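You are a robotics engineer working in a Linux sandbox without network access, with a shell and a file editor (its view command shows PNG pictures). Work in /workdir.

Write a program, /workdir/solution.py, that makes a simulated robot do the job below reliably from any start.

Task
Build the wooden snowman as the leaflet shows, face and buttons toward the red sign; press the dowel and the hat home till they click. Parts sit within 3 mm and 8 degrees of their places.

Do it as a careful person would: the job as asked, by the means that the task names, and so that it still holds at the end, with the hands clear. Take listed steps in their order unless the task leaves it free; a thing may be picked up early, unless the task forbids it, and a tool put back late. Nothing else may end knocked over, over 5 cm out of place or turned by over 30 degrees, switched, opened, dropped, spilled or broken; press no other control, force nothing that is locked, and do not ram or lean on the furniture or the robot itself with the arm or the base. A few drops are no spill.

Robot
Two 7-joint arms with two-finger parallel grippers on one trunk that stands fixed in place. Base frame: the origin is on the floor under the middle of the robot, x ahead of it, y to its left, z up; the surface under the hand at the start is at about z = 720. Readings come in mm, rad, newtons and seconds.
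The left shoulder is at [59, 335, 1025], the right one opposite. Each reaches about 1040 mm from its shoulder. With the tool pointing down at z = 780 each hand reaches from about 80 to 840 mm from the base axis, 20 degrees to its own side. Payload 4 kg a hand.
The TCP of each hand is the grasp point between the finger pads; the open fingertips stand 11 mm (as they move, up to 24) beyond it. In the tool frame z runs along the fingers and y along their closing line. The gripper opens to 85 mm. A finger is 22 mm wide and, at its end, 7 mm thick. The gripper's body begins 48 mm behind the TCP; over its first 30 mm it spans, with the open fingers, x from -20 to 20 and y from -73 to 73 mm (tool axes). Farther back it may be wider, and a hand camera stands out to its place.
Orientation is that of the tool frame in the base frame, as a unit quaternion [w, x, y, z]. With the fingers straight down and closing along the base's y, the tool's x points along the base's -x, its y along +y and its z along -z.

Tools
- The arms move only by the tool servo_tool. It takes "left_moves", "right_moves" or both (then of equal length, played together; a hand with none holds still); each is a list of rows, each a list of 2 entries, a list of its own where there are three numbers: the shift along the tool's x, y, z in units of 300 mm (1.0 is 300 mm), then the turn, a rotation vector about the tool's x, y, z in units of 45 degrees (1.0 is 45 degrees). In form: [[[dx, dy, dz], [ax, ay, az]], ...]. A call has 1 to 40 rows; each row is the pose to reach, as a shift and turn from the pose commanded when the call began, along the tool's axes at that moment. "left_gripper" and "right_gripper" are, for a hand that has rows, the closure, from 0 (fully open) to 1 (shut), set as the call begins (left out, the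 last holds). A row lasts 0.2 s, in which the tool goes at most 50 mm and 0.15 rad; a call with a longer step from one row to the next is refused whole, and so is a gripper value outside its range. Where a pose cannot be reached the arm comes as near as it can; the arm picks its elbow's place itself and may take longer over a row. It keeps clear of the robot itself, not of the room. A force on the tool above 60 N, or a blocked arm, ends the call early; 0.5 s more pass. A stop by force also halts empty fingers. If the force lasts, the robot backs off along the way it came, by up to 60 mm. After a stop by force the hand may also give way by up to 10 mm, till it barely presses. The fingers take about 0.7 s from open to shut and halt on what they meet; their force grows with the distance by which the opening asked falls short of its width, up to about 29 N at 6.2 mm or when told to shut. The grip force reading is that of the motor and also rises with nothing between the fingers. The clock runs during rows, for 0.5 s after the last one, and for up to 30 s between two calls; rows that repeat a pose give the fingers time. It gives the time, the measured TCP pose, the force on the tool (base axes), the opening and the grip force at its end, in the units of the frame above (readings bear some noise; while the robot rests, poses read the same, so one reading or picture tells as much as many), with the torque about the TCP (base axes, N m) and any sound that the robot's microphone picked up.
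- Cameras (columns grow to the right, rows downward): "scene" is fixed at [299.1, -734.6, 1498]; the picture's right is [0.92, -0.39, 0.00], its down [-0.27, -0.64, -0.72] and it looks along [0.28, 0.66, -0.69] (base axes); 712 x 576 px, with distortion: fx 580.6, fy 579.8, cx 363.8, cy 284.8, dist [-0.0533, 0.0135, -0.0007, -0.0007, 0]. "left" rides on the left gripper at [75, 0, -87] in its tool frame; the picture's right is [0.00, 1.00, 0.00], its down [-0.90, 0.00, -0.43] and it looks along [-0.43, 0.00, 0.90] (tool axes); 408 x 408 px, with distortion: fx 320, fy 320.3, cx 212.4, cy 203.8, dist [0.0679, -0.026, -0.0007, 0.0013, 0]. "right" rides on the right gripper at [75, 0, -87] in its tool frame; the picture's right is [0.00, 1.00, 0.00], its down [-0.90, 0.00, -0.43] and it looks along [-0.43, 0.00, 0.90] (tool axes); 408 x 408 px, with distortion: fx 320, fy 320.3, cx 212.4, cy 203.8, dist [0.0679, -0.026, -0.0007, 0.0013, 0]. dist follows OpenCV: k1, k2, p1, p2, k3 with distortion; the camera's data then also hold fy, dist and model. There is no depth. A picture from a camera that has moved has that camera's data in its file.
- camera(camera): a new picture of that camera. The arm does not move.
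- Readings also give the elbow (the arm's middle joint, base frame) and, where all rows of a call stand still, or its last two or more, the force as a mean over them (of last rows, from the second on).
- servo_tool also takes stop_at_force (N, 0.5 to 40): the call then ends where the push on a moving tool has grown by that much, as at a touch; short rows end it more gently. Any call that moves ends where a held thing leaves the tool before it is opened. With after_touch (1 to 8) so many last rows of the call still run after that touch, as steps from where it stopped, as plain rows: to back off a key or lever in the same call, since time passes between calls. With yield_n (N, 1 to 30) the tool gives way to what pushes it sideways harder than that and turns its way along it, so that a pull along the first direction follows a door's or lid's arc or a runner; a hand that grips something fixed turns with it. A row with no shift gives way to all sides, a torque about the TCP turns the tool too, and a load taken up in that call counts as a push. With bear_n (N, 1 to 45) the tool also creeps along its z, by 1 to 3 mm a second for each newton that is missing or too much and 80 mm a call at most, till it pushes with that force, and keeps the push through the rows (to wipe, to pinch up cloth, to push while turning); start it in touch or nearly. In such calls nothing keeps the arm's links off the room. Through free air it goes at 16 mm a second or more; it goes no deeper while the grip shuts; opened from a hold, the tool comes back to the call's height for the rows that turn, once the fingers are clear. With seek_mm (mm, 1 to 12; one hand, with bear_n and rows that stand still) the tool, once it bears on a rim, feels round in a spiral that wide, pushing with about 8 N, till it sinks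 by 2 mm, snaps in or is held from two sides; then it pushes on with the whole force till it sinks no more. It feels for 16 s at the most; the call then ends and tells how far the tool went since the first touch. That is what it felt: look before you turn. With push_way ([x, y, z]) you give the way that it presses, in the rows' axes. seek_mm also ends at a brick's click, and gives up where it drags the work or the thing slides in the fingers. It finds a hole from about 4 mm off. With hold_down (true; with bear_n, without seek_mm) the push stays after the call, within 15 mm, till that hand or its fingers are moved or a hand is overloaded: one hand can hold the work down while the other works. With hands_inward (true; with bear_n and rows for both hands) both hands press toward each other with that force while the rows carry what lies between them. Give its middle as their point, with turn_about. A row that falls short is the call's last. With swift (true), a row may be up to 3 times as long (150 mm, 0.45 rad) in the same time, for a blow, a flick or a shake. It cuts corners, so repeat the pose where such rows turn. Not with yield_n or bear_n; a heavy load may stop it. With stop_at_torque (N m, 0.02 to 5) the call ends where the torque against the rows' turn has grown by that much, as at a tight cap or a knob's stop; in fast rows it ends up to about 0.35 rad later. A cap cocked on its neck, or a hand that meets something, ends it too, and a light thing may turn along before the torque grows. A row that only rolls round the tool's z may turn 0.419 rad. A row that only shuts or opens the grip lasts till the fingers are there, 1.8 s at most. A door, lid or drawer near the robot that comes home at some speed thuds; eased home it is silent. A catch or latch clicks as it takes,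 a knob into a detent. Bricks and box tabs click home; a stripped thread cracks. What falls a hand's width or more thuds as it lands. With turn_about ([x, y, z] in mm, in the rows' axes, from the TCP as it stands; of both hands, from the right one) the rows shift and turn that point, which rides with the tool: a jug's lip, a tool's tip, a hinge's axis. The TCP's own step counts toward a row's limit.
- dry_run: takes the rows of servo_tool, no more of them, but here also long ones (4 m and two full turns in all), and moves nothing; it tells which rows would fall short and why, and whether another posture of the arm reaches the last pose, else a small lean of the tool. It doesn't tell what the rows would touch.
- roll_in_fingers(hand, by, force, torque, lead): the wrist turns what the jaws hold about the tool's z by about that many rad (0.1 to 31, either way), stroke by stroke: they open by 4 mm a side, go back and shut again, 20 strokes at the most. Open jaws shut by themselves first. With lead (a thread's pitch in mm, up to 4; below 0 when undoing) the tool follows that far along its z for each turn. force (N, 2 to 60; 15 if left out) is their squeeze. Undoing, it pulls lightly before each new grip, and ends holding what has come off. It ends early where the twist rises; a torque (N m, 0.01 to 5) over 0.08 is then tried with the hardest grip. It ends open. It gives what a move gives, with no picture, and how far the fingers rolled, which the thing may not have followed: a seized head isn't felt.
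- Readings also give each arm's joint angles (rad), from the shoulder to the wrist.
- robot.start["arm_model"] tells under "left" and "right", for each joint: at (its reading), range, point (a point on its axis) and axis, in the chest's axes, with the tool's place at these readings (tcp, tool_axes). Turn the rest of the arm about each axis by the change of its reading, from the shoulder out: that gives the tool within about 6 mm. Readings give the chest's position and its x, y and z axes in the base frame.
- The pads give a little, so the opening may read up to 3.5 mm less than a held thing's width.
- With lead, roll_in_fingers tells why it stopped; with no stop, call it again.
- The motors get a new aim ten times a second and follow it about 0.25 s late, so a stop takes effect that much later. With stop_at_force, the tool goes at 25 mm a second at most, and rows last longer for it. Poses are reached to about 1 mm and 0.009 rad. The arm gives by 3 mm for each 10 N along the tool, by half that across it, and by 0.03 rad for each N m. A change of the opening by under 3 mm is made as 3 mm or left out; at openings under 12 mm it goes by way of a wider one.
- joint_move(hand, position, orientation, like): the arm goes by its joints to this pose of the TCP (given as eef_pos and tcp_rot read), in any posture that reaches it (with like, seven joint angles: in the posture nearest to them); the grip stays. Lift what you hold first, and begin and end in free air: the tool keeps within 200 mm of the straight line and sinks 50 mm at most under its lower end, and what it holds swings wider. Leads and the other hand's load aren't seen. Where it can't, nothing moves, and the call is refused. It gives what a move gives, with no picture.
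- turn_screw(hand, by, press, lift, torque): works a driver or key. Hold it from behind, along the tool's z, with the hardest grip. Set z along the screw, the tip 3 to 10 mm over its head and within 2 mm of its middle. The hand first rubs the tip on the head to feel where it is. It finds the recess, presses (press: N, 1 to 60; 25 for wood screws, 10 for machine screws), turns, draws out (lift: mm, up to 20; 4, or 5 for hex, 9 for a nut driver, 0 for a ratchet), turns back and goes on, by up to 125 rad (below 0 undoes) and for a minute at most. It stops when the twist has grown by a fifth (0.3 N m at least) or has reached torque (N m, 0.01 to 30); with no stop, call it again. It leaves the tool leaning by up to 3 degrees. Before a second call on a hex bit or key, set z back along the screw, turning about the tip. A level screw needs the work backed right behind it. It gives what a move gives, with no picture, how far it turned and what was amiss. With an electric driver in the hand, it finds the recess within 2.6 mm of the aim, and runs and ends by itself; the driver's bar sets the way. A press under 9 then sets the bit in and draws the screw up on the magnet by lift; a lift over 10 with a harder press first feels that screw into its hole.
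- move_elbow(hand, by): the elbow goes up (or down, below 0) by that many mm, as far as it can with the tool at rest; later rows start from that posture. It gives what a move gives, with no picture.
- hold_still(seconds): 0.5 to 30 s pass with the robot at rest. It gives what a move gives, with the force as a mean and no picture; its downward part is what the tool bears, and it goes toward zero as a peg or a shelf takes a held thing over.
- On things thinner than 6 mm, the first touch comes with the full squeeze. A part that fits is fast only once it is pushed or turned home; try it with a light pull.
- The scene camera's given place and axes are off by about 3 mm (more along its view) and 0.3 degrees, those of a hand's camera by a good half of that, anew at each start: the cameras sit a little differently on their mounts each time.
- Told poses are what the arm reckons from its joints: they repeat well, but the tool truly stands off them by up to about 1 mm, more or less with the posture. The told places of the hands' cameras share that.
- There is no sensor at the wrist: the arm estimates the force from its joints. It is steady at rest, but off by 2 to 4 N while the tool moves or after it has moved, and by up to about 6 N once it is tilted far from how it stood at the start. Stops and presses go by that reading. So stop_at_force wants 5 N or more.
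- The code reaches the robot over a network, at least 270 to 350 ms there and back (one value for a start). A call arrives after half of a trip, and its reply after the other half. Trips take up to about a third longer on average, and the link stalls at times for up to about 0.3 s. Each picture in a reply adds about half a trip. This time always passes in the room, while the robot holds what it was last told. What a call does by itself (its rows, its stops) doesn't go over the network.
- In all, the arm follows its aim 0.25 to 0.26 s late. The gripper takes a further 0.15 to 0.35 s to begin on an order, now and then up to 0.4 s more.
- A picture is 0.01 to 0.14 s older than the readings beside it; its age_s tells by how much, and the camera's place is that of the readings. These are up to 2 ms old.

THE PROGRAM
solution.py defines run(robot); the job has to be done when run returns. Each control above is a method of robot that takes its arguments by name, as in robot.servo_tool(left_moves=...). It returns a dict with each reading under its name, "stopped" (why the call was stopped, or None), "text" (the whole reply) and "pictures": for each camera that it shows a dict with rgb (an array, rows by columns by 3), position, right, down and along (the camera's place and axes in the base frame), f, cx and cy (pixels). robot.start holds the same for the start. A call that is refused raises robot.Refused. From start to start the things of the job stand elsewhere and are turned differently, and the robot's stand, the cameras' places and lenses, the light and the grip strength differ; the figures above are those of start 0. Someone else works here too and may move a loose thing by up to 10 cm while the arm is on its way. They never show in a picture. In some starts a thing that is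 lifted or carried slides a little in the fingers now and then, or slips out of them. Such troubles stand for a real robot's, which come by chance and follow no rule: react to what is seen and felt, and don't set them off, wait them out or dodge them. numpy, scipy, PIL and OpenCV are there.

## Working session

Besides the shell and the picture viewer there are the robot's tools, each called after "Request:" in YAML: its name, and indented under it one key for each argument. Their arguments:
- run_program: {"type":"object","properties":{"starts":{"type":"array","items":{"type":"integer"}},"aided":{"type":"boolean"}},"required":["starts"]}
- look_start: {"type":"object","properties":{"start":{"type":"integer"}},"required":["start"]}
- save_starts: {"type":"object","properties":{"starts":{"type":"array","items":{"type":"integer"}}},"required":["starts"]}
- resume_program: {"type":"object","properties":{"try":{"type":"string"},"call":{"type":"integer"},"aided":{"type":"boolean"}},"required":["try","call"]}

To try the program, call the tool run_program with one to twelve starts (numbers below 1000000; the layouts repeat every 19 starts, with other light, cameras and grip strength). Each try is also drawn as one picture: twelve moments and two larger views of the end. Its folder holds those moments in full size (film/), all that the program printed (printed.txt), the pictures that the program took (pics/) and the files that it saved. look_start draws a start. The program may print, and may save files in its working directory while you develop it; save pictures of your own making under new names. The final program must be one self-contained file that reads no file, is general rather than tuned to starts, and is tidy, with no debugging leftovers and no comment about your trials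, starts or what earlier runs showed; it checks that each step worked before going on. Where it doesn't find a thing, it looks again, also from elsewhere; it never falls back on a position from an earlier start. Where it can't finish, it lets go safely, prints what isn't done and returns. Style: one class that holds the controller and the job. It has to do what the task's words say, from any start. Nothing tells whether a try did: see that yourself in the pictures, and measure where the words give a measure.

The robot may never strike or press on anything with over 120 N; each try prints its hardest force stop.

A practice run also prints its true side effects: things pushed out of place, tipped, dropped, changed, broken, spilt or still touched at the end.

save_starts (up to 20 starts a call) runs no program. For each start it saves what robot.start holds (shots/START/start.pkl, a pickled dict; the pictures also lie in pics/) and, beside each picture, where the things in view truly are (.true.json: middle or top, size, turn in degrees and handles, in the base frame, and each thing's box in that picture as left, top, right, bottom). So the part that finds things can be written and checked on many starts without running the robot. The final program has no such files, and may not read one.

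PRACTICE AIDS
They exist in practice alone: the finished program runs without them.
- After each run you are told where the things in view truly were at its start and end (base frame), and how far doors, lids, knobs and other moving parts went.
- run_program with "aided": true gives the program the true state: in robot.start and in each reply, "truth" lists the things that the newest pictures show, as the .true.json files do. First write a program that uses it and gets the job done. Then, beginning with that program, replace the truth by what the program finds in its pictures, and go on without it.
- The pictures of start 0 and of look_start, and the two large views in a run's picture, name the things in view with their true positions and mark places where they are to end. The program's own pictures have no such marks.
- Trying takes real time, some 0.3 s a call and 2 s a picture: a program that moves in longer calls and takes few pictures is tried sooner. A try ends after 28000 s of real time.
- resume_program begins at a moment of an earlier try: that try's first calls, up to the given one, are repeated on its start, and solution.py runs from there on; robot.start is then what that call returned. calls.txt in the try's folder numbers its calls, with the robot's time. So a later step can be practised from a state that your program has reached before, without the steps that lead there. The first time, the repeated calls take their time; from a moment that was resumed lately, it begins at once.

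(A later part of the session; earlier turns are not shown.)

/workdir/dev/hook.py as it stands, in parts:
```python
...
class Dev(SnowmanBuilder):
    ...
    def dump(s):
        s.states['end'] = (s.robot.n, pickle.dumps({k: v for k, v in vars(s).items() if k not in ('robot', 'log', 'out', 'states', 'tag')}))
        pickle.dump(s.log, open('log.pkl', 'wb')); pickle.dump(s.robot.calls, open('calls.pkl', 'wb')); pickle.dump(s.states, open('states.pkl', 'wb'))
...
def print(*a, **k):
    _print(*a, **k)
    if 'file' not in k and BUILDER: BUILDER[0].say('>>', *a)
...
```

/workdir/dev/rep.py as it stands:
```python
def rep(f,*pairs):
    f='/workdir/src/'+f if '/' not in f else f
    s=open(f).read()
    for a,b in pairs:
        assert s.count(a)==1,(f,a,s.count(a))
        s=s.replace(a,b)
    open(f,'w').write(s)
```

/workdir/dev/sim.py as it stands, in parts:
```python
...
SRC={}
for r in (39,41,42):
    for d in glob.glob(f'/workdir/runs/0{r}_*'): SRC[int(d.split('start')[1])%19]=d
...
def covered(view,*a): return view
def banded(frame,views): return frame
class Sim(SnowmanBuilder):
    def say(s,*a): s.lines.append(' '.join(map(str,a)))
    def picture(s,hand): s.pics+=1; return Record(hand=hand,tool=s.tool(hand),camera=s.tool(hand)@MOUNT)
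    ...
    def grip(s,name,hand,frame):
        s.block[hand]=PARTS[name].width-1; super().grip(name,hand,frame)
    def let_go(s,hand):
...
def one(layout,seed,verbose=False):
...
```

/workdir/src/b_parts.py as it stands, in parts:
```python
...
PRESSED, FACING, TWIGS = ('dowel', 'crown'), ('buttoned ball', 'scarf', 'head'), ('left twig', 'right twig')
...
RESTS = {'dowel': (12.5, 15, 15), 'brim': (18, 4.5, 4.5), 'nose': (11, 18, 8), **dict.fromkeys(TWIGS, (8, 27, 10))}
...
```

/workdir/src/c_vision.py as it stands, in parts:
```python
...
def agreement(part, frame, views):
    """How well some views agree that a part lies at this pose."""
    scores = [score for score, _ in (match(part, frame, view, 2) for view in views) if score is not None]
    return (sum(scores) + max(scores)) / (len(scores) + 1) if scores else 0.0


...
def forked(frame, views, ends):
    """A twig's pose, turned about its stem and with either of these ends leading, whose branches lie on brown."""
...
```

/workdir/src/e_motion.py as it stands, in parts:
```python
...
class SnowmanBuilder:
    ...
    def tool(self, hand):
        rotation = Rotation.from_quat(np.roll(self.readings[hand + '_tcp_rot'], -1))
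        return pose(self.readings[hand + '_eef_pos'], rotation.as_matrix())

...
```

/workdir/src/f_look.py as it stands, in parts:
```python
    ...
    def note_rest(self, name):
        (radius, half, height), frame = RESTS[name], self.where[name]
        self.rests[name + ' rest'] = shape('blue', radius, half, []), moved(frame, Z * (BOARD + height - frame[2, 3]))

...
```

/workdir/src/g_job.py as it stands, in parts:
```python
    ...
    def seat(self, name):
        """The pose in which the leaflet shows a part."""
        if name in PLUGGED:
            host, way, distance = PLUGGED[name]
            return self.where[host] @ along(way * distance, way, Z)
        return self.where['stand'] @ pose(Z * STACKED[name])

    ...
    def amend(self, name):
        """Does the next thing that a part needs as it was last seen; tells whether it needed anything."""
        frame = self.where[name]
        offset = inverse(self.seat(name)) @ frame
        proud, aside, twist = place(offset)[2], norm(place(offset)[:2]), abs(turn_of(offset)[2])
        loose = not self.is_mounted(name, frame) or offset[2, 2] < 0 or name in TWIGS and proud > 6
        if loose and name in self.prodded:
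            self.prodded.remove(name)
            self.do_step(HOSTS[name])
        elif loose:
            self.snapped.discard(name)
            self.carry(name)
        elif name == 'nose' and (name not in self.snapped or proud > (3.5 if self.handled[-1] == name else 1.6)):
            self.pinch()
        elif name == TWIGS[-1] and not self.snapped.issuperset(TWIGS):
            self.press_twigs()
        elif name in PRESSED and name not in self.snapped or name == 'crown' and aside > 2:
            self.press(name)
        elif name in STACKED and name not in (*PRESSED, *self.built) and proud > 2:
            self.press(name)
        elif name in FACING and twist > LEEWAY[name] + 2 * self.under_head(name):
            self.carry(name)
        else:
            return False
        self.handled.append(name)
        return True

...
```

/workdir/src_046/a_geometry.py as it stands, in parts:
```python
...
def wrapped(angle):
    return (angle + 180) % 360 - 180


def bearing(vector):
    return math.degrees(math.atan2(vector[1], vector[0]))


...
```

View /workdir/start0/pics/000_scene.png

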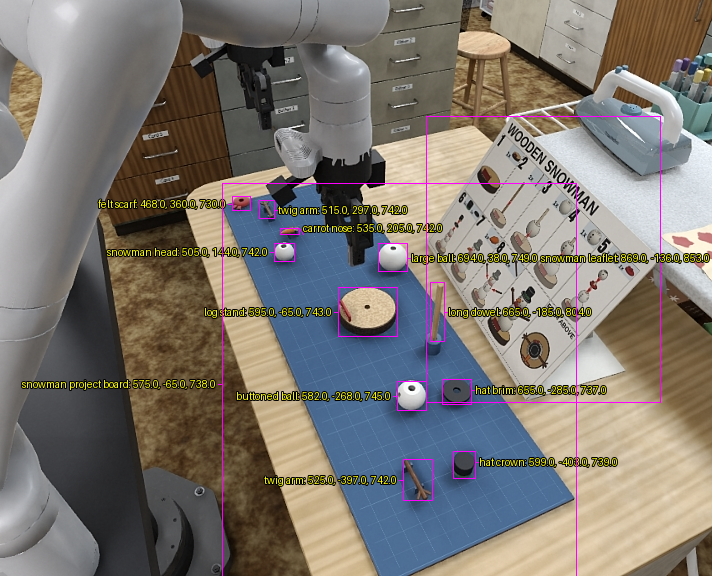

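View /workdir/v/leaf1.png

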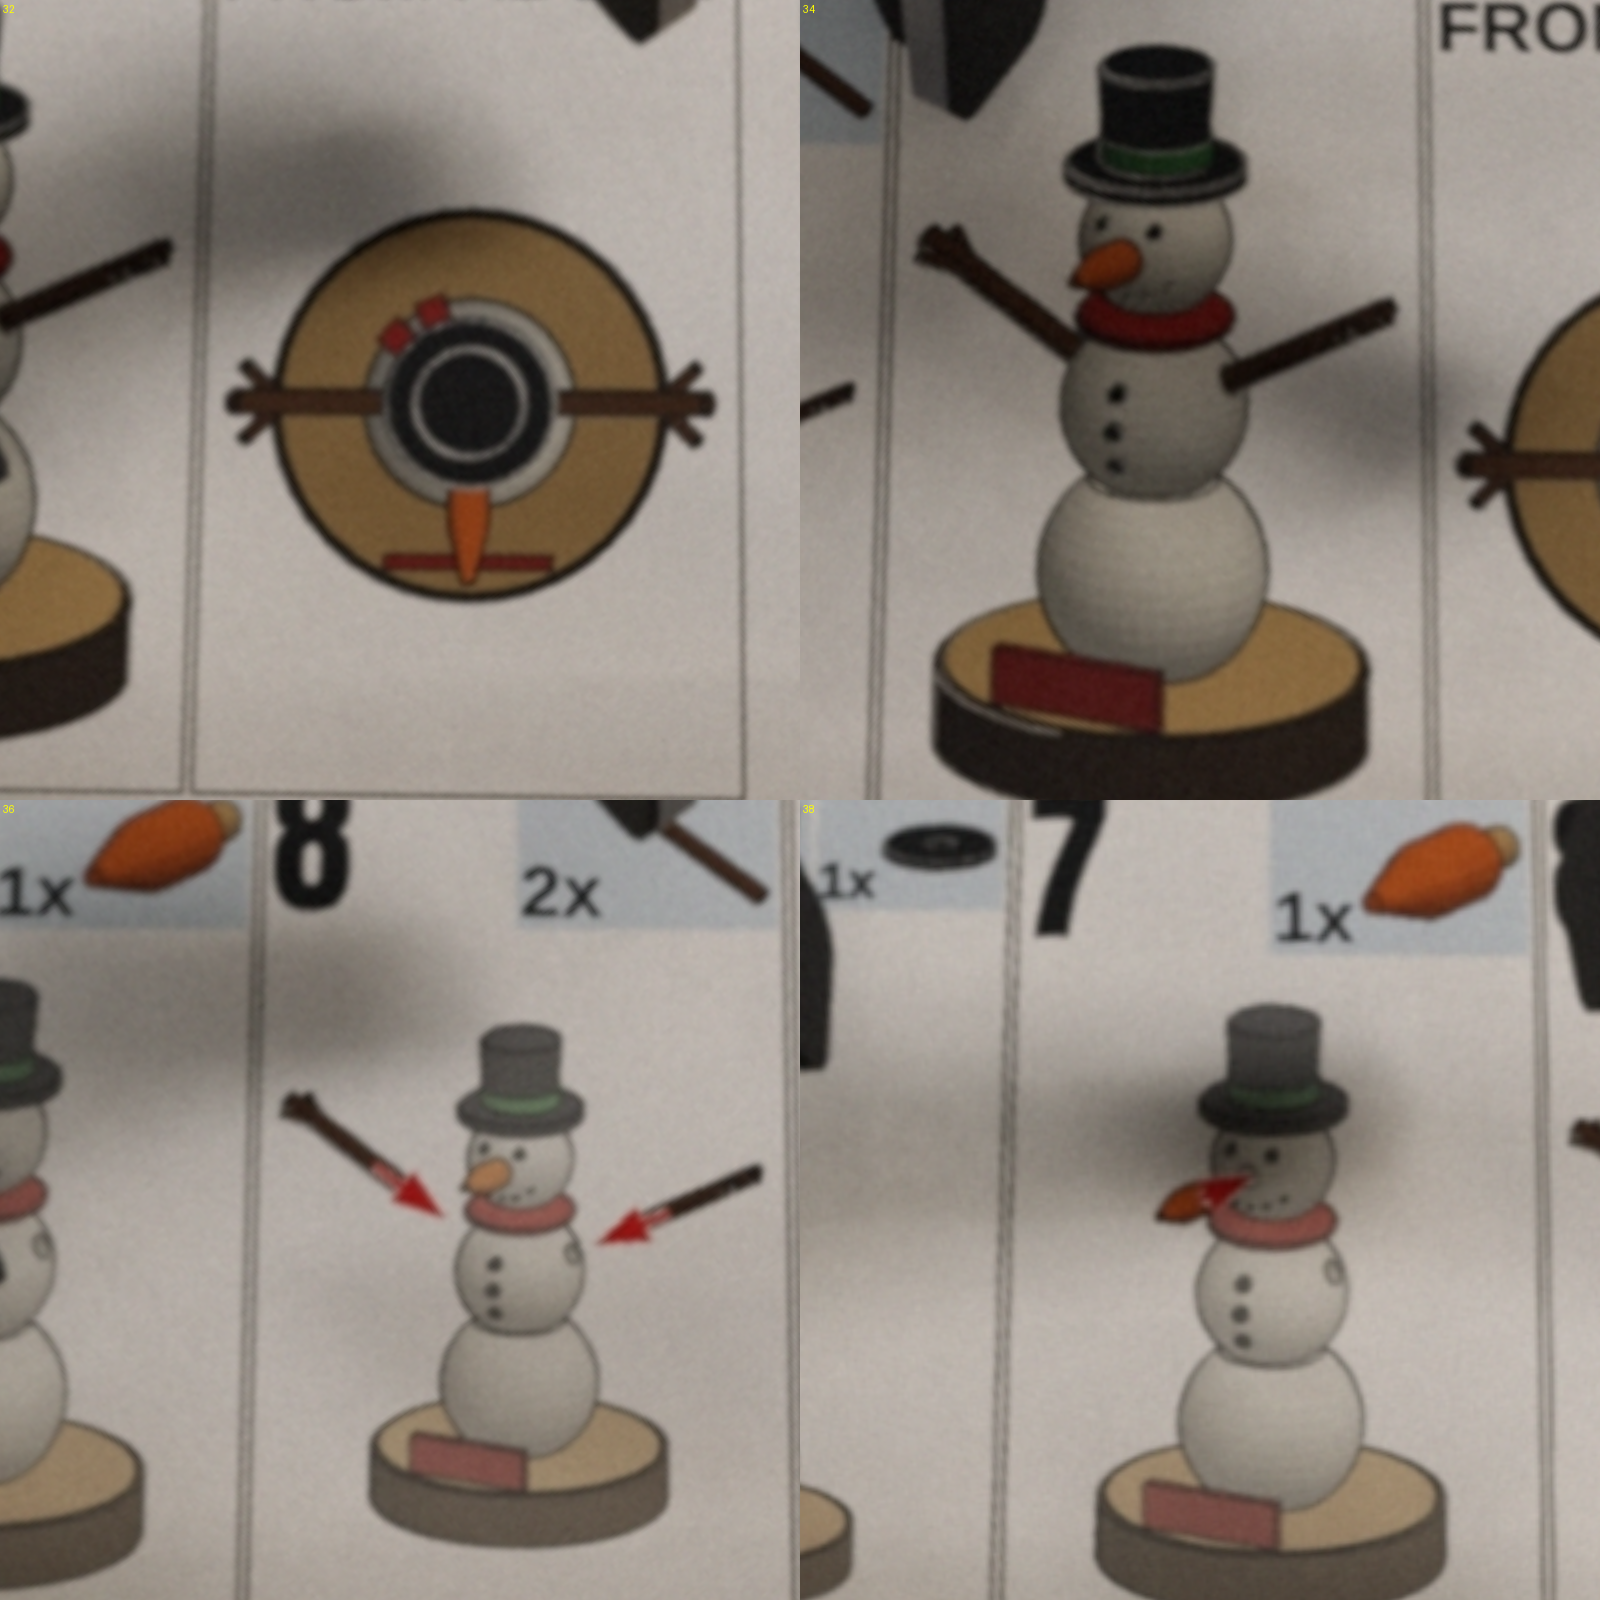

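View /workdir/v/leaf0.png

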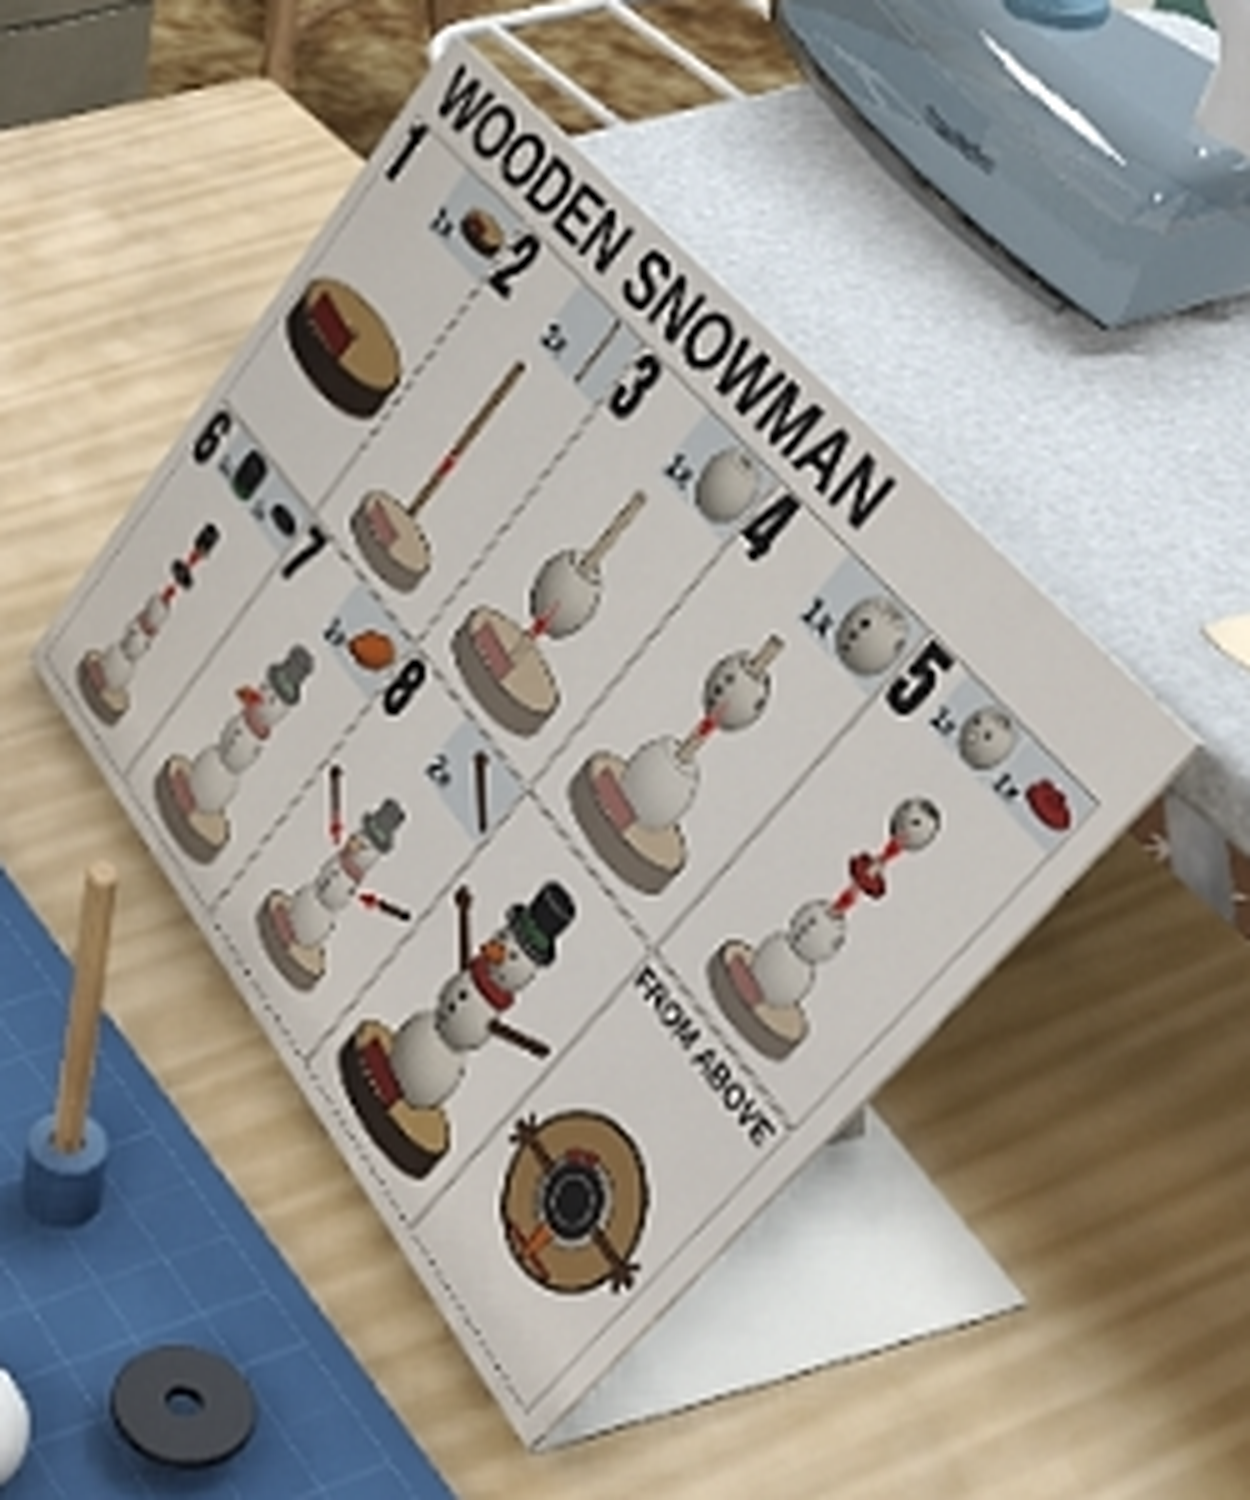

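```bash
cd /workdir && sed -n 80,130p dev/sim.py; cat dev/lib.py; cat dev/t_scarf.py; cat dev/state.py; cat dev/x6.py dev/x7.py; cat dev/sum.sh dev/tr.sh
```

```text
    def press(s,name): super().press(name); s.snapped.add(name)
    @contextlib.contextmanager
    def attempt(s,what):
        try: yield
        except Exception as e: s.say('>>',what,repr(e),[f.name for f in traceback.extract_tb(e.__traceback__)][2:])
    def review(s,names):
        r=super().review(names)
        if r: s.say('review wrong',r)
        return r
def one(layout,seed,verbose=False):
    global TRIES; TRIES=6
    b=builder(SRC[layout],'dowel'); b.__class__=Sim; TRIES=6
    rng=np.random.default_rng(seed*100+layout); b.rng=rng; b.robot=Fake(b,rng); b.lines=[]; b.pics=0; b.plans=[]; b.block=dict(left=0,right=0); b.handled=[]; b.prodded=set(); b.turned={}; b.verbose=verbose
    b.twist=0.3*(seed>0)
    for h in HANDS:
        T=forward(b.arms[h],b.joints(h))[0]; b.readings[h+'_eef_pos']=place(T); b.readings[h+'_tcp_rot']=quat(T); b.aim[h]=T
    moves=[]
    for name in ['stand',*STEPS] if seed else []:
        if rng.random()<(0.3 if name not in RESTS else 0.15):
            for _ in range(50):
                sh=heading(rng.uniform(0,360))*rng.uniform(20,100); T=moved(b.where[name],sh); p=PARTS[name]
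                if name in RESTS:
                    model,ways=restings(name)[1]; w=ways[rng.integers(len(ways))]; T=pose((*place(T)[:2],w[2,3]),w[:3,:3]); T=righted(name,T)
                else: T=turned(T,Z*rng.uniform(-1,1)*(10 if name=='stand' else 180))
                B=balls_of(p,T)
                if (b.gaps(B[:,:3],(name,'sign'))-B[:,3]).min()>(40 if name=='stand' else 12) and cv2.pointPolygonTest(b.board,tuple(place(T)[:2]),True)>p.radius:
                    if name=='stand': b.set_stand(T)
                    else: b.where[name]=T
                    moves.append(name); break
    t=time.time(); stand=place(b.where['stand'])[:2].round()
    undone=b.follow_leaflet()
    for h in HANDS:
        if not b.park(h): b.say('not parked',h) if norm(place(b.aim[h])[:2]-stand)<250 else 0
    r=b.robot
    print(f'L{layout} seed {seed} stand {stand} {"UNDONE "+str(undone) if undone else "ok"} rows {r.rows} swings {r.swings} pics {b.pics} plans {len(b.plans)} room {r.minroom:.2f} low {r.low[0]} {time.time()-t:.0f}s moved {moves}',flush=True)
    for l,n in collections.Counter(b.lines).items(): print('     ',n,l[:230],flush=True)
    return b
if __name__=='__main__':
    for seed in eval(sys.argv[1]):
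        for layout in eval(sys.argv[2]): one(layout,seed,len(sys.argv)>3)
import pickle,glob,sys,time,json
for _f in sorted(glob.glob('/workdir/src/[a-d]_*.py')): exec(compile(open(_f).read(),_f,'exec'))
sys.path.insert(0,'/workdir/dev')
from mont import mont
np.set_printoptions(suppress=True,linewidth=200,precision=2)
def campose(p): return pose(p['position'],Rotation.from_matrix(np.column_stack([p['right'],p['down'],p['along']])).as_matrix())
def tl(r,h): return campose(r['pictures'][h])@inverse(MOUNT) if h+'_eef_pos' not in r else pose(r[h+'_eef_pos'],Rotation.from_quat(r[h+'_tcp_rot'],scalar_first=True).as_matrix())
def oldviews(run):
    return {t:make_view(r['pictures'][c],c,tl(r,c),MOUNT,r.get(c+'_gripper_width',85),np.ones(3)) for t,c,r in pickle.load(open(glob.glob(f'/workdir/runs/{run}*')[0]+'/log.pkl','rb')) if c!='scene'}
def overlay(view,items,size=380,zoom=None,showfree=False):
    """items: (part,frame)"""
    P=[project(view,carried(T,outline(p,T,view)[0])) for p,T in items]
    A=np.concatenate(P); H,W=view.free.shape; A=A[(A>0).all(1)&(A<W).all(1)]
    if not len(A): A=np.array([[0,0],[W,H]])
    c=(A.min(0)+A.max(0))/2; z=zoom or size/(np.ptp(A,axis=0).max()+24)
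    M=np.array([[z,0,size/2-z*c[0]],[0,z,size/2-z*c[1]]])
    src=view.image*(1 if not showfree else (0.6+0.4*view.free[...,None]))
    im=cv2.warpAffine(np.clip(src,0,255).astype(np.uint8),M,(size,size),flags=cv2.INTER_CUBIC)
    for p in P:
        for u in p@M[:,:2].T+M[:,2]: cv2.circle(im,tuple(int(x) for x in (u*16).round()),14,(0,255,0),-1,cv2.LINE_AA,4)
    return im
def rundir(run):
    run=str(run)
    if '/' in run: return run
    r,_,st=run.partition(':')
    if r=='-': r=sorted(glob.glob('/workdir/runs/*'))[-1].split('/')[-1][:3]
    return sorted(glob.glob(f'/workdir/runs/{int(r):03d}_start{st or "*"}'))[0]
def load(run): return pickle.load(open(rundir(run)+'/log.pkl','rb'))
def mkview(e,mount=None):
    g=balance(e['pic']['rgb'],e['gains'])
    return make_view(e['pic'],e['hand'],e['tool'],e['mount'] if mount is None else mount,e['opening'],g)
def u8(a): return np.clip(a,0,255).astype(np.uint8)
NAMES={'large ball':'large ball','buttoned ball':'buttoned ball','felt scarf':'scarf','snowman head':'head','hat brim':'brim','carrot nose':'nose','long dowel':'dowel','hat crown':'crown','log stand':'stand'}
def truth_poses(truth):
    out={}
    for t in truth:
        c=np.array(t['centre'],float); n=NAMES.get(t['name'])
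        if t['name']=='twig arm': n='left twig' if t['yaw']>0 else 'right twig'
        if n is None: continue
        T=pose(c)@turn(Z*(t['yaw']-90))
        if t['tilt']>170: T=T@turn(X*180)
        if n in('nose','left twig','right twig'): T=along(c,heading(t['yaw']),Z)
        if n=='stand': T[2,3]-=7; out['sign']=T@SIGN_AT
        if n=='brim': T[2,3]+=.5
        if n=='scarf': T=T@pose((4.5,2.5,0))
        out[n]=T
    return out
RUNS=['8:0']+[f'9:{k}' for k in (2,3,5,7,8,9,11,12,15,16,17)]
def alltruth(L):
    o={}
    for e in L: o={**truth_poses(e['truth']),**o}
    return o
def builder(run, step='end'):
    exec(''.join(open(f).read() for f in sorted(glob.glob('/workdir/src/[e-y]_*.py'))), globals())
    n,blob=pickle.load(open(rundir(run)+'/states.pkl','rb'))[step]
    b=SnowmanBuilder.__new__(SnowmanBuilder); vars(b).update(pickle.loads(blob)); [vars(p).setdefault("wide_from",-p.half) for p,_ in b.rests.values()]; b.trace=lambda *a,**k:None; b.built=set(b.built); vars(b).setdefault('tried',[])
    return b
def at_call(run, n, step='end'):
    """an offline builder as it stood after call n (things as at the last picture before it)"""
    b=builder(run, step)
    for k,name,kw,aim,fn,r in pickle.load(open(rundir(run)+'/calls.pkl','rb')):
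        if k<=n: b.readings.update(r)
    e=[e for e in load(run) if e['n']<=n][-1]
    b.where=dict(e['where']); b.built=set(e['built']); b.held={h:l and Record(**l) for h,l in e['held'].items()}
    b.aim={h:b.tool(h) for h in HANDS}
    b.trace_push=b.trace_plan=b.trace
    return b
def fake(b, verbose=True):
    """lets an offline builder move by the model's kinematics"""
    def put(hand, T, j):
        b.aim[hand]=T; b.readings[hand+'_eef_pos']=place(T); b.readings[hand+'_tcp_rot']=np.roll(Rotation.from_matrix(T[:3,:3]).as_quat(),1); b.readings[hand+'_joint angles']=j
    def servo(hand, path, opening=None, **k):
        j=followed(b.arms[hand], b.joints(hand), path)
        if verbose: print('   servo',hand,len(path),opening,place(path[-1]).round(), 'FAIL' if j is None else f'clear {b.clearance(hand,j,opening).min():.1f}')
        if j is None: return False
        put(hand,path[-1],j[-1])
        if opening is not None: b.readings[hand+'_gripper_width']=opening
        return True
    def swing(hand,goal,posture):
        if verbose: print('   swing',hand,place(goal).round())
        put(hand,goal,posture); return True
    b.servo=servo; b.swing_over=swing; b.prodded=getattr(b,'prodded',set()); b.trace_push=b.trace_plan=b.trace
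    return b
exec(open('/workdir/dev/lib.py').read())
b=builder('46:49','end')
print({n:place(f).round() for n,f in b.where.items()}); print({n:place(f).round() for n,(p,f) in b.rests.items()})
T=b.where['scarf']; print(bearing(T[:3,0]), T[2,2])
tools,costs=b.grasps('scarf',T); print(len(tools))
for h in HANDS:
    r=b.rate(h,'scarf',T,tools); print(h,np.isfinite(r).sum())
at=T@tools
j,room=postures(b.arms['left'],at)
for k in range(0,len(at)):
    if at[k,2,2]<-0.999:
        pts,rad=arm_balls(b.arms['left'],j[k],gripper_balls(b.jaws('scarf')[1]))
        things={**{n:(PARTS[n],f) for n,f in b.where.items()},**b.rests}
        g={n:round(float((distance_from(p,f,pts)-rad).min()),1) for n,(p,f) in things.items() if n!='scarf'}
        print(round(bearing(at[k,:3,0])),room[k].round(2),{n:v for n,v in g.items() if v<5})
# state.py run step -> writes dev/_state.py, prints call number
exec(open('/workdir/dev/lib.py').read())
import base64
n,blob=pickle.load(open(rundir(sys.argv[1])+'/states.pkl','rb'))[sys.argv[2]]
open('/workdir/dev/_state.py','w').write(f"STATE = {base64.b64encode(blob)!r}\n"); print(rundir(sys.argv[1]),'call',n)
TRIES = 6
def run(robot):
    b = make(robot, STATE)
    try:
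        print(list(itertools.dropwhile(b.do_step, [n for n in STEPS if n not in b.built])) or b.review((*FACING, 'crown', *PLUGGED)))
    finally:
        b.dump()
TRIES = 4
def run(robot):
    b = make(robot, STATE)
    try:
        print(b.review((*FACING, 'crown', *PLUGGED)))
    finally:
        b.dump()
#!/bin/bash
# sum.sh run : troubles, plans per step and pushes for each start
for d in /workdir/runs/$(printf %03d $1)_start*; do s=${d##*start}; echo "== $s (layout $((s%19)))  $(tail -1 $d/trace.txt | cut -c1-60)"
/workdir/dev/tr.sh $1 $s | grep "pushed" | awk '{printf "%s:%s ", substr($4,1,2), $(NF-2)}'; echo
/workdir/dev/tr.sh $1 $s | grep "PLAN" | awk '{printf "%s ", substr($4,1,4)}'; echo
/workdir/dev/tr.sh $1 $s | grep ">>\|thud\|stopped" | grep -v "snowman is built" | cut -c1-120; done
#!/bin/bash
# tr.sh run start [from-step]
f=$(ls -d /workdir/runs/$(printf %03d $1)_start$2)/trace.txt
if [ -n "$3" ]; then sed -n "/=== STEP $3/,\$p" $f; else cat $f; fi | sed 's/  */ /g; s/\[ /[/g; s/ \]/]/g; s/ lead \(0.0\|inf\)//; s/truetilt/tt/; s/share /s/; s/CALL servo_tool//; s/; the commanded.*//' | cut -c1-150
```

```bash
cd /workdir && cat > /tmp/p.py <<'EOF'
exec(open('/workdir/dev/rep.py').read())
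rep('g_job.py',
('''offset[2, 2] < 0 or name in TWIGS and proud > 6
''','''offset[2, 2] < 0 or name in TWIGS and (proud > 6 or twist > 20)
'''))
s=open('/workdir/dev/sim.py').read()
s=s.replace("def banded(frame,views): return frame","def banded(frame,views): return frame\ndef forked(frame,*a): return frame\ndef agreement(*a): return 1.0")
s=s.replace("for r in (39,41,42):","for r in (39,41,42,46):")
s=s.replace("    b.twist=0.3*(seed>0)\n","    b.twist=0.3*(seed>0); b.rests={}; [b.note_rest(n) for n in RESTS if n in b.where]\n")
open('/workdir/dev/sim.py','w').write(s)
EOF
python /tmp/p.py && (OMP_NUM_THREADS=1 timeout 570 python dev/sim.py "[0]" "[11,8,0,1,2,3,4]" > v/s1.txt 2>&1 & OMP_NUM_THREADS=1 timeout 570 python dev/sim.py "[1]" "[11,8,5,6,7,9]" > v/s2.txt 2>&1; wait; cat v/s1.txt v/s2.txt)
```

```text
L11 seed 0 stand [595. -65.] ok rows 2772 swings 8 pics 111 plans 11 room 0.16 low -3.5 38s moved []
      1 lowest ball 44 51 [769. 245. 783.] 23.0 held large ball gaps -3.5 23 tool [762. 254. 787.]
      1 LOW -3.5 left row 0/17 noarm -3.5 {'dowel': 2.7} ['carry', 'insert', 'sight', 'hover', 'go_to_best', 'go']
L8 seed 0 stand [594. -65.] ok rows 2900 swings 13 pics 114 plans 12 room 0.12 low 7.4 41s moved []
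L0 seed 0 stand [595. -66.] ok rows 2775 swings 10 pics 109 plans 11 room 0.11 low 6.4 37s moved []
L1 seed 0 stand [595. -65.] ok rows 2798 swings 10 pics 109 plans 11 room 0.07 low 6.4 38s moved []
L2 seed 0 stand [595. -65.] ok rows 2771 swings 11 pics 109 plans 11 room 0.11 low 7.5 40s moved []
L3 seed 0 stand [ 645. -115.] ok rows 2704 swings 10 pics 109 plans 11 room 0.15 low 6.4 35s moved []
L4 seed 0 stand [ 645. -117.] ok rows 2891 swings 13 pics 111 plans 11 room 0.14 low 5.3 36s moved []
L11 seed 1 stand [624. -12.] UNDONE ['scarf'] rows 5007 swings 21 pics 183 plans 27 room 0.06 low 6.1 64s moved ['stand', 'large ball', 'head', 'right twig']
      12 >> scarf RuntimeError('the fingers missed the scarf') ['amend', 'carry', 'take', 'grip', 'grip']
      1 review wrong ['scarf']
L8 seed 1 stand [594. -65.] ok rows 2977 swings 10 pics 118 plans 13 room 0.16 low 7.4 43s moved ['large ball', 'scarf', 'head']
L5 seed 1 stand [595. -65.] ok rows 2750 swings 9 pics 104 plans 10 room 0.18 low 6.3 32s moved ['buttoned ball', 'head', 'nose']
L6 seed 1 stand [594.  35.] UNDONE ['scarf'] rows 4702 swings 26 pics 177 plans 26 room -0.27 low -14.0 56s moved ['dowel', 'buttoned ball', 'brim', 'crown']
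      12 >> scarf RuntimeError('the fingers missed the scarf') ['amend', 'carry', 'take', 'grip', 'grip']
      1 SHORT left [ 0.29  1.47 -0.76  0.03  0.2   2.04 -0.7 ] ['review', 'review', 'carry', 'take', 'go', 'ready_fingers']
      1 lowest ball 29 43 [584.  53. 836.] 3.5 held None gaps -5.0 33 tool [595.  11. 856.]
      1 LOW -5.0 left row 2/3 noarm -5.0 {'scarf': -3.3, 'brim': -5.0, 'crown': 2.5, 'head': 0.8} ['review', 'review', 'carry', 'take', 'go', 'ready_fingers']
      1 lowest ball 29 43 [585.  26. 832.] 3.5 held None gaps -14.0 32 tool [595.  11. 856.]
      1 LOW -14.0 left row 0/2 noarm -14.0 {'dowel': -7.0, 'scarf': -3.5, 'brim': -10.6, 'crown': -6.9, 'nose': -3.5, 'right twig': -3.5, 'buttoned ball': -1.7, 'head': -14.0} ['review', 'review', 'carry', 'take', 'go', 'ready_fingers', '
      1 lowest ball 29 43 [590.  36. 840.] 3.5 held None gaps -12.4 32 tool [601.  21. 864.]
      1 LOW -12.4 left row 0/7 noarm -12.4 {'dowel': -3.5, 'scarf': -1.3, 'brim': -12.4, 'crown': -8.2, 'nose': -3.5, 'head': -3.5} ['review', 'review', 'carry', 'take', 'go']
      1 review wrong ['scarf']
L7 seed 1 stand [595. -16.] ok rows 2945 swings 8 pics 119 plans 13 room 0.06 low 5.4 38s moved ['head', 'brim', 'left twig']
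L9 seed 1 stand [595. -67.] ok rows 3347 swings 17 pics 135 plans 14 room 0.08 low 6.4 44s moved ['head']
```

```bash
cd /workdir && sed -i 's/s.block\[hand\]=PARTS\[name\].width-1/s.block[hand]=s.jaws(name)[0]-1/' dev/sim.py && (OMP_NUM_THREADS=1 timeout 570 python dev/sim.py "[1]" "[11,6,10,12,13,14,15,16,17,18]" > v/s1.txt 2>&1 & OMP_NUM_THREADS=1 timeout 570 python dev/sim.py "[2]" "range(11)" > v/s2.txt 2>&1; wait; cat v/s1.txt v/s2.txt | cut -c1-220)
```

```text
L11 seed 1 stand [624. -12.] UNDONE ['scarf'] rows 6629 swings 21 pics 245 plans 33 room 0.06 low 5.0 84s moved ['stand', 'large ball', 'head', 'right twig']
      1 review wrong ['scarf']
L6 seed 1 stand [594.  35.] ok rows 3626 swings 20 pics 139 plans 15 room 0.04 low 7.6 46s moved ['dowel', 'buttoned ball', 'brim', 'crown']
L10 seed 1 stand [645. -65.] ok rows 3238 swings 18 pics 131 plans 13 room 0.07 low 7.0 47s moved ['scarf', 'head']
L12 seed 1 stand [647. -87.] UNDONE ['buttoned ball', 'scarf'] rows 4515 swings 25 pics 189 plans 12 room 0.05 low 8.8 76s moved ['stand', 'scarf']
      12 >> buttoned ball RuntimeError('no hand can get at the buttoned ball') ['amend', 'carry', 'plan']
      12 >> scarf RuntimeError('no hand can get at the scarf') ['amend', 'carry', 'plan']
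      1 review wrong ['buttoned ball', 'scarf']
L13 seed 1 stand [ 577. -110.] ok rows 4252 swings 11 pics 165 plans 21 room 0.11 low 8.6 50s moved ['stand', 'dowel', 'buttoned ball', 'right twig']
L14 seed 1 stand [645. -65.] UNDONE ['scarf'] rows 4040 swings 28 pics 171 plans 15 room 0.08 low 7.0 50s moved ['dowel', 'large ball', 'brim']
      12 >> scarf RuntimeError('no hand can get at the scarf') ['amend', 'carry', 'plan']
      1 review wrong ['scarf']
L15 seed 1 stand [595. -15.] ok rows 2981 swings 13 pics 114 plans 12 room 0.13 low 5.4 38s moved ['scarf', 'head', 'left twig']
L16 seed 1 stand [ 553. -128.] ok rows 3587 swings 19 pics 146 plans 16 room 0.06 low 8.6 43s moved ['stand', 'large ball', 'scarf', 'brim', 'crown']
L17 seed 1 stand [595. -65.] UNDONE ['scarf'] rows 3804 swings 16 pics 169 plans 15 room 0.15 low 6.4 49s moved []
      12 >> scarf RuntimeError('no hand can get at the scarf') ['amend', 'carry', 'plan']
      1 review wrong ['scarf']
L18 seed 1 stand [ 645. -115.] ok rows 3099 swings 18 pics 127 plans 12 room 0.03 low 5.3 42s moved ['large ball', 'scarf']
L0 seed 2 stand [595. -66.] ok rows 3147 swings 9 pics 118 plans 13 room 0.14 low 8.6 43s moved ['large ball', 'head', 'brim', 'left twig']
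L1 seed 2 stand [595. -65.] ok rows 2836 swings 9 pics 109 plans 11 room 0.08 low 6.4 38s moved []
L2 seed 2 stand [595. -65.] ok rows 3056 swings 13 pics 127 plans 12 room 0.09 low 7.5 45s moved []
L3 seed 2 stand [ 645. -115.] ok rows 3415 swings 20 pics 135 plans 14 room 0.11 low 4.0 46s moved ['large ball', 'buttoned ball', 'head', 'crown']
L4 seed 2 stand [ 645. -117.] ok rows 3208 swings 20 pics 127 plans 12 room 0.11 low 5.3 41s moved ['buttoned ball', 'scarf']
L5 seed 2 stand [595. -65.] UNDONE ['scarf'] rows 6167 swings 17 pics 235 plans 31 room 0.07 low 5.0 64s moved ['buttoned ball', 'scarf', 'brim']
      1 review wrong ['scarf']
L6 seed 2 stand [594.  35.] ok rows 3181 swings 11 pics 118 plans 13 room 0.18 low 7.6 55s moved ['head', 'right twig']
L7 seed 2 stand [571. -22.] ok rows 3544 swings 21 pics 143 plans 15 room 0.06 low 6.1 46s moved ['stand', 'dowel', 'crown']
L8 seed 2 stand [594. -65.] UNDONE ['scarf'] rows 6640 swings 12 pics 245 plans 33 room 0.08 low 5.0 80s moved ['large ball', 'head', 'brim', 'right twig']
      1 review wrong ['scarf']
L9 seed 2 stand [ 530. -104.] ok rows 3676 swings 22 pics 145 plans 16 room 0.03 low 6.4 46s moved ['stand', 'dowel', 'head', 'brim', 'left twig']
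L10 seed 2 stand [645. -65.] ok rows 2784 swings 11 pics 109 plans 11 room 0.08 low 7.0 40s moved ['scarf']
```

```bash
cd /workdir && dev/sum.sh 46 | cut -c1-200; cat > dev/t_s.py <<'EOF'
import sys
sys.argv=sys.argv[:1]+sys.argv[1:]
src=open('/workdir/dev/sim.py').read().split("if __name__")[0]
exec(src)
old=Sim.spin
def spin(s,hand,target):
    f=s.tool(hand)@s.held[hand].grip
    a=wrapped(bearing(target[:3,0])-bearing(f[:3,0]))
    old(s,hand,target)
    f=s.tool(hand)@s.held[hand].grip
    print('   spin',s.held[hand].name,round(a,1),'left',round(wrapped(bearing(target[:3,0])-bearing(f[:3,0])),1),'seat',round(wrapped(bearing(s.seat(s.held[hand].name)[:3,0])-bearing(f[:3,0])),1))
Sim.spin=spin
b=one(int(sys.argv[1]),int(sys.argv[2]),True)
pickle.dump({k:v for k,v in vars(b).items() if k not in ('robot','trace','rng')},open('/tmp/simstate.pkl','wb'))
EOF
OMP_NUM_THREADS=1 python dev/t_s.py 5 2 | cut -c1-150 | head -50
```

```text
== 39 (layout 1)  [571 1208s] >> The snowman is built.
do:0.1 do:-16.2 la:-0.8 la:-141.7 bu:-0.5 bu:-96.4 sc:0.1 sc:-57.8 he:0.1 he:-50.0 br:-0.5 br:-17.7 cr:-0.4 cr:-11.3 cr:3.3 no:-7.1 no:-10.8 no:65.7 cr:2.1 le:-6.4 le:-15.3 cr:2.8 ri:-6.2 ri:-16.0 tw:
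dowe larg butt scar head brim crow nose nose left righ 
[158 322s]  stopped in row 2 (left hand): the held thing left the tool
== 40 (layout 2)  [600 1303s] >> The snowman is built.
do:-0.7 do:-8.0 do:-3.2 la:0.2 la:-142.2 bu:-0.4 bu:-95.9 sc:-0.6 sc:-58.6 he:-0.7 he:-49.9 br:-0.7 br:-17.7 cr:-0.5 cr:-12.2 cr:1.7 no:-2.4 no:-6.4 no:-11.0 no:65.5 cr:1.4 le:-6.2 le:-14.9 cr:1.8 ri:
dowe larg butt scar head brim crow nose nose left righ 
== 41 (layout 3)  [640 1345s] >> The snowman is built.
do:0.6 do:-8.0 do:-3.7 la:0.1 la:-141.7 bu:0.2 bu:-95.9 sc:-0.5 sc:-56.9 he:-0.9 he:-49.8 br:-0.4 br:-17.9 cr:-0.4 cr:-11.7 cr:1.3 no:-3.2 no:-6.6 no:-13.4 no:65.7 cr:1.7 le:-6.7 le:-15.5 cr:1.1 ri:-6
dowe larg butt scar head head brim crow nose nose left righ 
== 42 (layout 4)  [625 1305s] >> The snowman is built.
do:0.0 do:-8.5 do:-2.1 la:-0.2 la:-142.1 bu:-0.7 bu:-95.0 sc:-0.2 sc:-57.9 he:-0.3 he:-49.6 br:-1.3 br:-17.7 cr:6.1 cr:5.7 cr:-0.4 cr:-12.5 cr:1.7 no:-7.0 no:-10.7 no:65.6 cr:1.3 le:-6.6 le:-15.0 cr:1
dowe larg butt scar head brim crow nose nose left righ 
[108 231s] >> REFUSED joint_move it found no way there; nothing moved
[147 320s] >> REFUSED joint_move it found no way there; nothing moved
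== 43 (layout 5)  [646 1376s] >> The snowman is built.
do:0.4 do:-9.7 do:-2.7 la:-0.2 la:-139.4 bu:0.3 bu:-95.5 sc:-0.2 sc:-57.7 he:-0.9 he:-49.7 br:-0.8 br:-17.4 cr:5.5 cr:5.1 cr:0.1 cr:-13.0 cr:2.9 no:-6.2 no:-10.9 no:65.6 cr:2.0 le:-6.6 le:-15.5 cr:2.2
dowe larg butt scar head brim crow nose nose left righ 
== 44 (layout 6)  [688 1538s] >> The snowman is built.
do:0.9 do:-8.6 do:-5.1 la:-1.4 la:-141.9 bu:-0.3 bu:-96.0 sc:-0.8 sc:-58.3 he:-1.7 he:-50.0 br:-0.7 br:-18.0 cr:-0.1 cr:-12.0 cr:1.0 no:-2.2 no:-2.1 no:-2.9 no:-6.3 no:-8.9 no:65.5 cr:1.6 le:-6.6 le:-
dowe larg butt scar head brim crow nose nose left righ head 
[117 240s] >> REFUSED joint_move it found no way there; nothing moved
[381 780s] >> REFUSED joint_move it found no way there; nothing moved
== 45 (layout 7)  [959 2102s] >> The snowman is built.
do:1.2 do:-8.0 do:-3.8 la:0.3 la:-140.9 bu:-0.8 bu:-95.8 sc:-1.4 sc:-58.6 he:-0.2 he:-49.7 br:0.2 br:-17.7 cr:-0.2 cr:-12.2 cr:1.9 no:-2.7 no:-7.3 no:-9.0 no:65.4 cr:1.8 le:-8.3 le:-15.5 cr:2.0 ri:-1.
dowe larg butt scar head head head brim crow nose nose nose left righ butt righ butt head 
[252 517s]  stopped in row 11 (left hand): the held thing left the tool
[253 525s] >> head: the head slipped out of the fingers
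[448 905s]  stopped in row 5 (left hand): the held thing left the tool
[448 906s] >> nose: the nose slipped out of the fingers
[681 1379s] >> right twig: the right twig does not go in
== 46 (layout 8)  [691 1483s] >> The snowman is built.
do:0.7 do:-8.2 do:-3.3 la:-0.4 la:-141.3 bu:-0.5 bu:-96.1 sc:-1.3 sc:-58.2 he:-0.6 he:-50.0 br:-1.0 br:-17.6 cr:-0.7 cr:-12.0 cr:2.4 no:-3.3 no:-3.2 no:-3.0 no:-6.2 no:-9.9 no:65.1 cr:1.6 le:-6.4 le:-
dowe larg butt scar head brim crow nose nose left righ butt 
== 47 (layout 9)  [754 1646s] >> Not done: right twig
do:0.8 do:-8.1 do:-4.6 la:-0.9 la:-141.5 bu:-0.8 bu:-96.5 sc:-0.2 sc:-58.0 he:-0.6 he:-49.9 br:-0.9 br:-17.6 cr:-0.1 cr:-10.9 cr:0.1 no:-7.0 no:-13.0 no:65.5 cr:0.3 le:-6.4 le:-14.7 cr:0.8 ri:-5.9 ri:
dowe larg larg butt scar head brim crow nose nose left righ 
[626 1355s] >> right twig: cannot make out how the right twig lies
[651 1406s] >> right twig: cannot make out how the right twig lies
[677 1474s] >> right twig: cannot make out how the right twig lies
[702 1529s] >> right twig: cannot make out how the right twig lies
[727 1587s] >> right twig: cannot make out how the right twig lies
[752 1638s] >> right twig: cannot make out how the right twig lies
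[754 1646s] >> Not done: right twig
== 48 (layout 10)  [675 1505s] >> The snowman is built.
do:0.6 do:-8.9 do:-3.4 la:-0.5 la:-141.8 bu:-0.7 bu:-95.7 sc:1.2 sc:-57.4 he:-0.0 he:-49.6 br:-0.6 br:-17.7 cr:0.4 cr:-12.3 cr:2.1 no:-6.4 no:-12.4 no:65.5 cr:2.5 le:-6.1 le:-15.3 cr:2.3 ri:-6.5 ri:-1
dowe larg butt scar head brim crow nose nose left righ head head 
[192 396s]  stopped in row 1 (left hand): the held thing left the tool
[588 1249s] >> REFUSED joint_move it found no way there; nothing moved
[588 1249s] >> head: there is no free way to the head
== 49 (layout 11)  [251 528s] >> Not done: scarf, head, brim, crown, nose, left
do:-1.4 do:-8.4 do:-2.4 la:-0.6 la:-141.9 bu:-0.7 bu:-95.7 
dowe dowe larg butt 
[40 95s]  stopped in row 5 (right hand): the held thing left the tool
[40 97s] >> dowel: the dowel slipped out of the fingers
[212 459s] >> scarf: no hand can get at the scarf
[219 477s] >> scarf: no hand can get at the scarf
[225 486s] >> scarf: no hand can get at the scarf
[231 494s] >> scarf: no hand can get at the scarf
[237 503s] >> scarf: no hand can get at the scarf
[243 511s] >> scarf: no hand can get at the scarf
[249 519s] >> scarf: no hand can get at the scarf
[251 528s] >> Not done: scarf, head, brim, crown, nose, left twig, right twig
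== 50 (layout 12)  [649 1428s] >> The snowman is built.
do:-1.0 do:-9.9 do:-2.2 la:0.0 la:-141.7 bu:-0.4 bu:-95.5 sc:-0.5 sc:-57.4 he:-0.5 he:-50.1 br:-0.6 br:-17.1 cr:-0.4 cr:-11.8 cr:1.5 no:-6.7 no:-13.6 no:65.6 cr:1.3 le:-7.3 le:-14.5 cr:1.5 ri:-6.4 ri:
dowe larg butt scar head brim crow nose nose left righ butt 
PLAN dowel right 5 [595. -65. 810.]
PLAN large ball left 25 [595. -65. 769.]
PLAN buttoned ball right 15 [595. -65. 811.]
PLAN scarf left 29 [595. -65. 834.]
PLAN head right 12 [595. -65. 854.]
PLAN brim right 27 [595. -65. 872.]
PLAN crown right 23 [595. -65. 888.]
PLAN nose right 69 [500.  80. 731.]
PLAN nose right 31 [568. -65. 854.]
PLAN left twig left 25 [595. -29. 828.]
PLAN right twig right 25 [ 597. -101.  828.]
PLAN buttoned ball right 62 [595. -65. 811.]
   spin buttoned ball -14.4 left 0.0 seat 0.0
PLAN scarf left -139 [500.  80. 730.]
PLAN scarf left 186 [595. -65. 834.]
PLAN scarf left -106 [ 500. -240.  730.]
PLAN scarf left 186 [595. -65. 834.]
PLAN scarf left -99 [500.  80. 730.]
PLAN scarf left 204 [595. -65. 834.]
PLAN head left 64 [595. -65. 854.]
   spin head -14.4 left -0.0 seat -0.0
PLAN scarf left -124 [500.  80. 730.]
PLAN scarf left 186 [595. -65. 834.]
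PLAN scarf left -106 [ 500. -240.  730.]
PLAN scarf left 186 [595. -65. 834.]
PLAN scarf left -99 [500.  80. 730.]
PLAN scarf left 204 [595. -65. 834.]
PLAN scarf left -124 [500.  80. 730.]
PLAN scarf left 186 [595. -65. 834.]
PLAN scarf left -106 [ 500. -240.  730.]
PLAN scarf left 186 [595. -65. 834.]
PLAN scarf left -99 [500.  80. 730.]
PLAN scarf left 204 [595. -65. 834.]
L5 seed 2 stand [595. -65.] UNDONE ['scarf'] rows 6167 swings 17 pics 235 plans 31 room 0.07 low 5.0 73s moved ['buttoned ball', 'scarf', 'brim']
      1 review wrong ['scarf']
```

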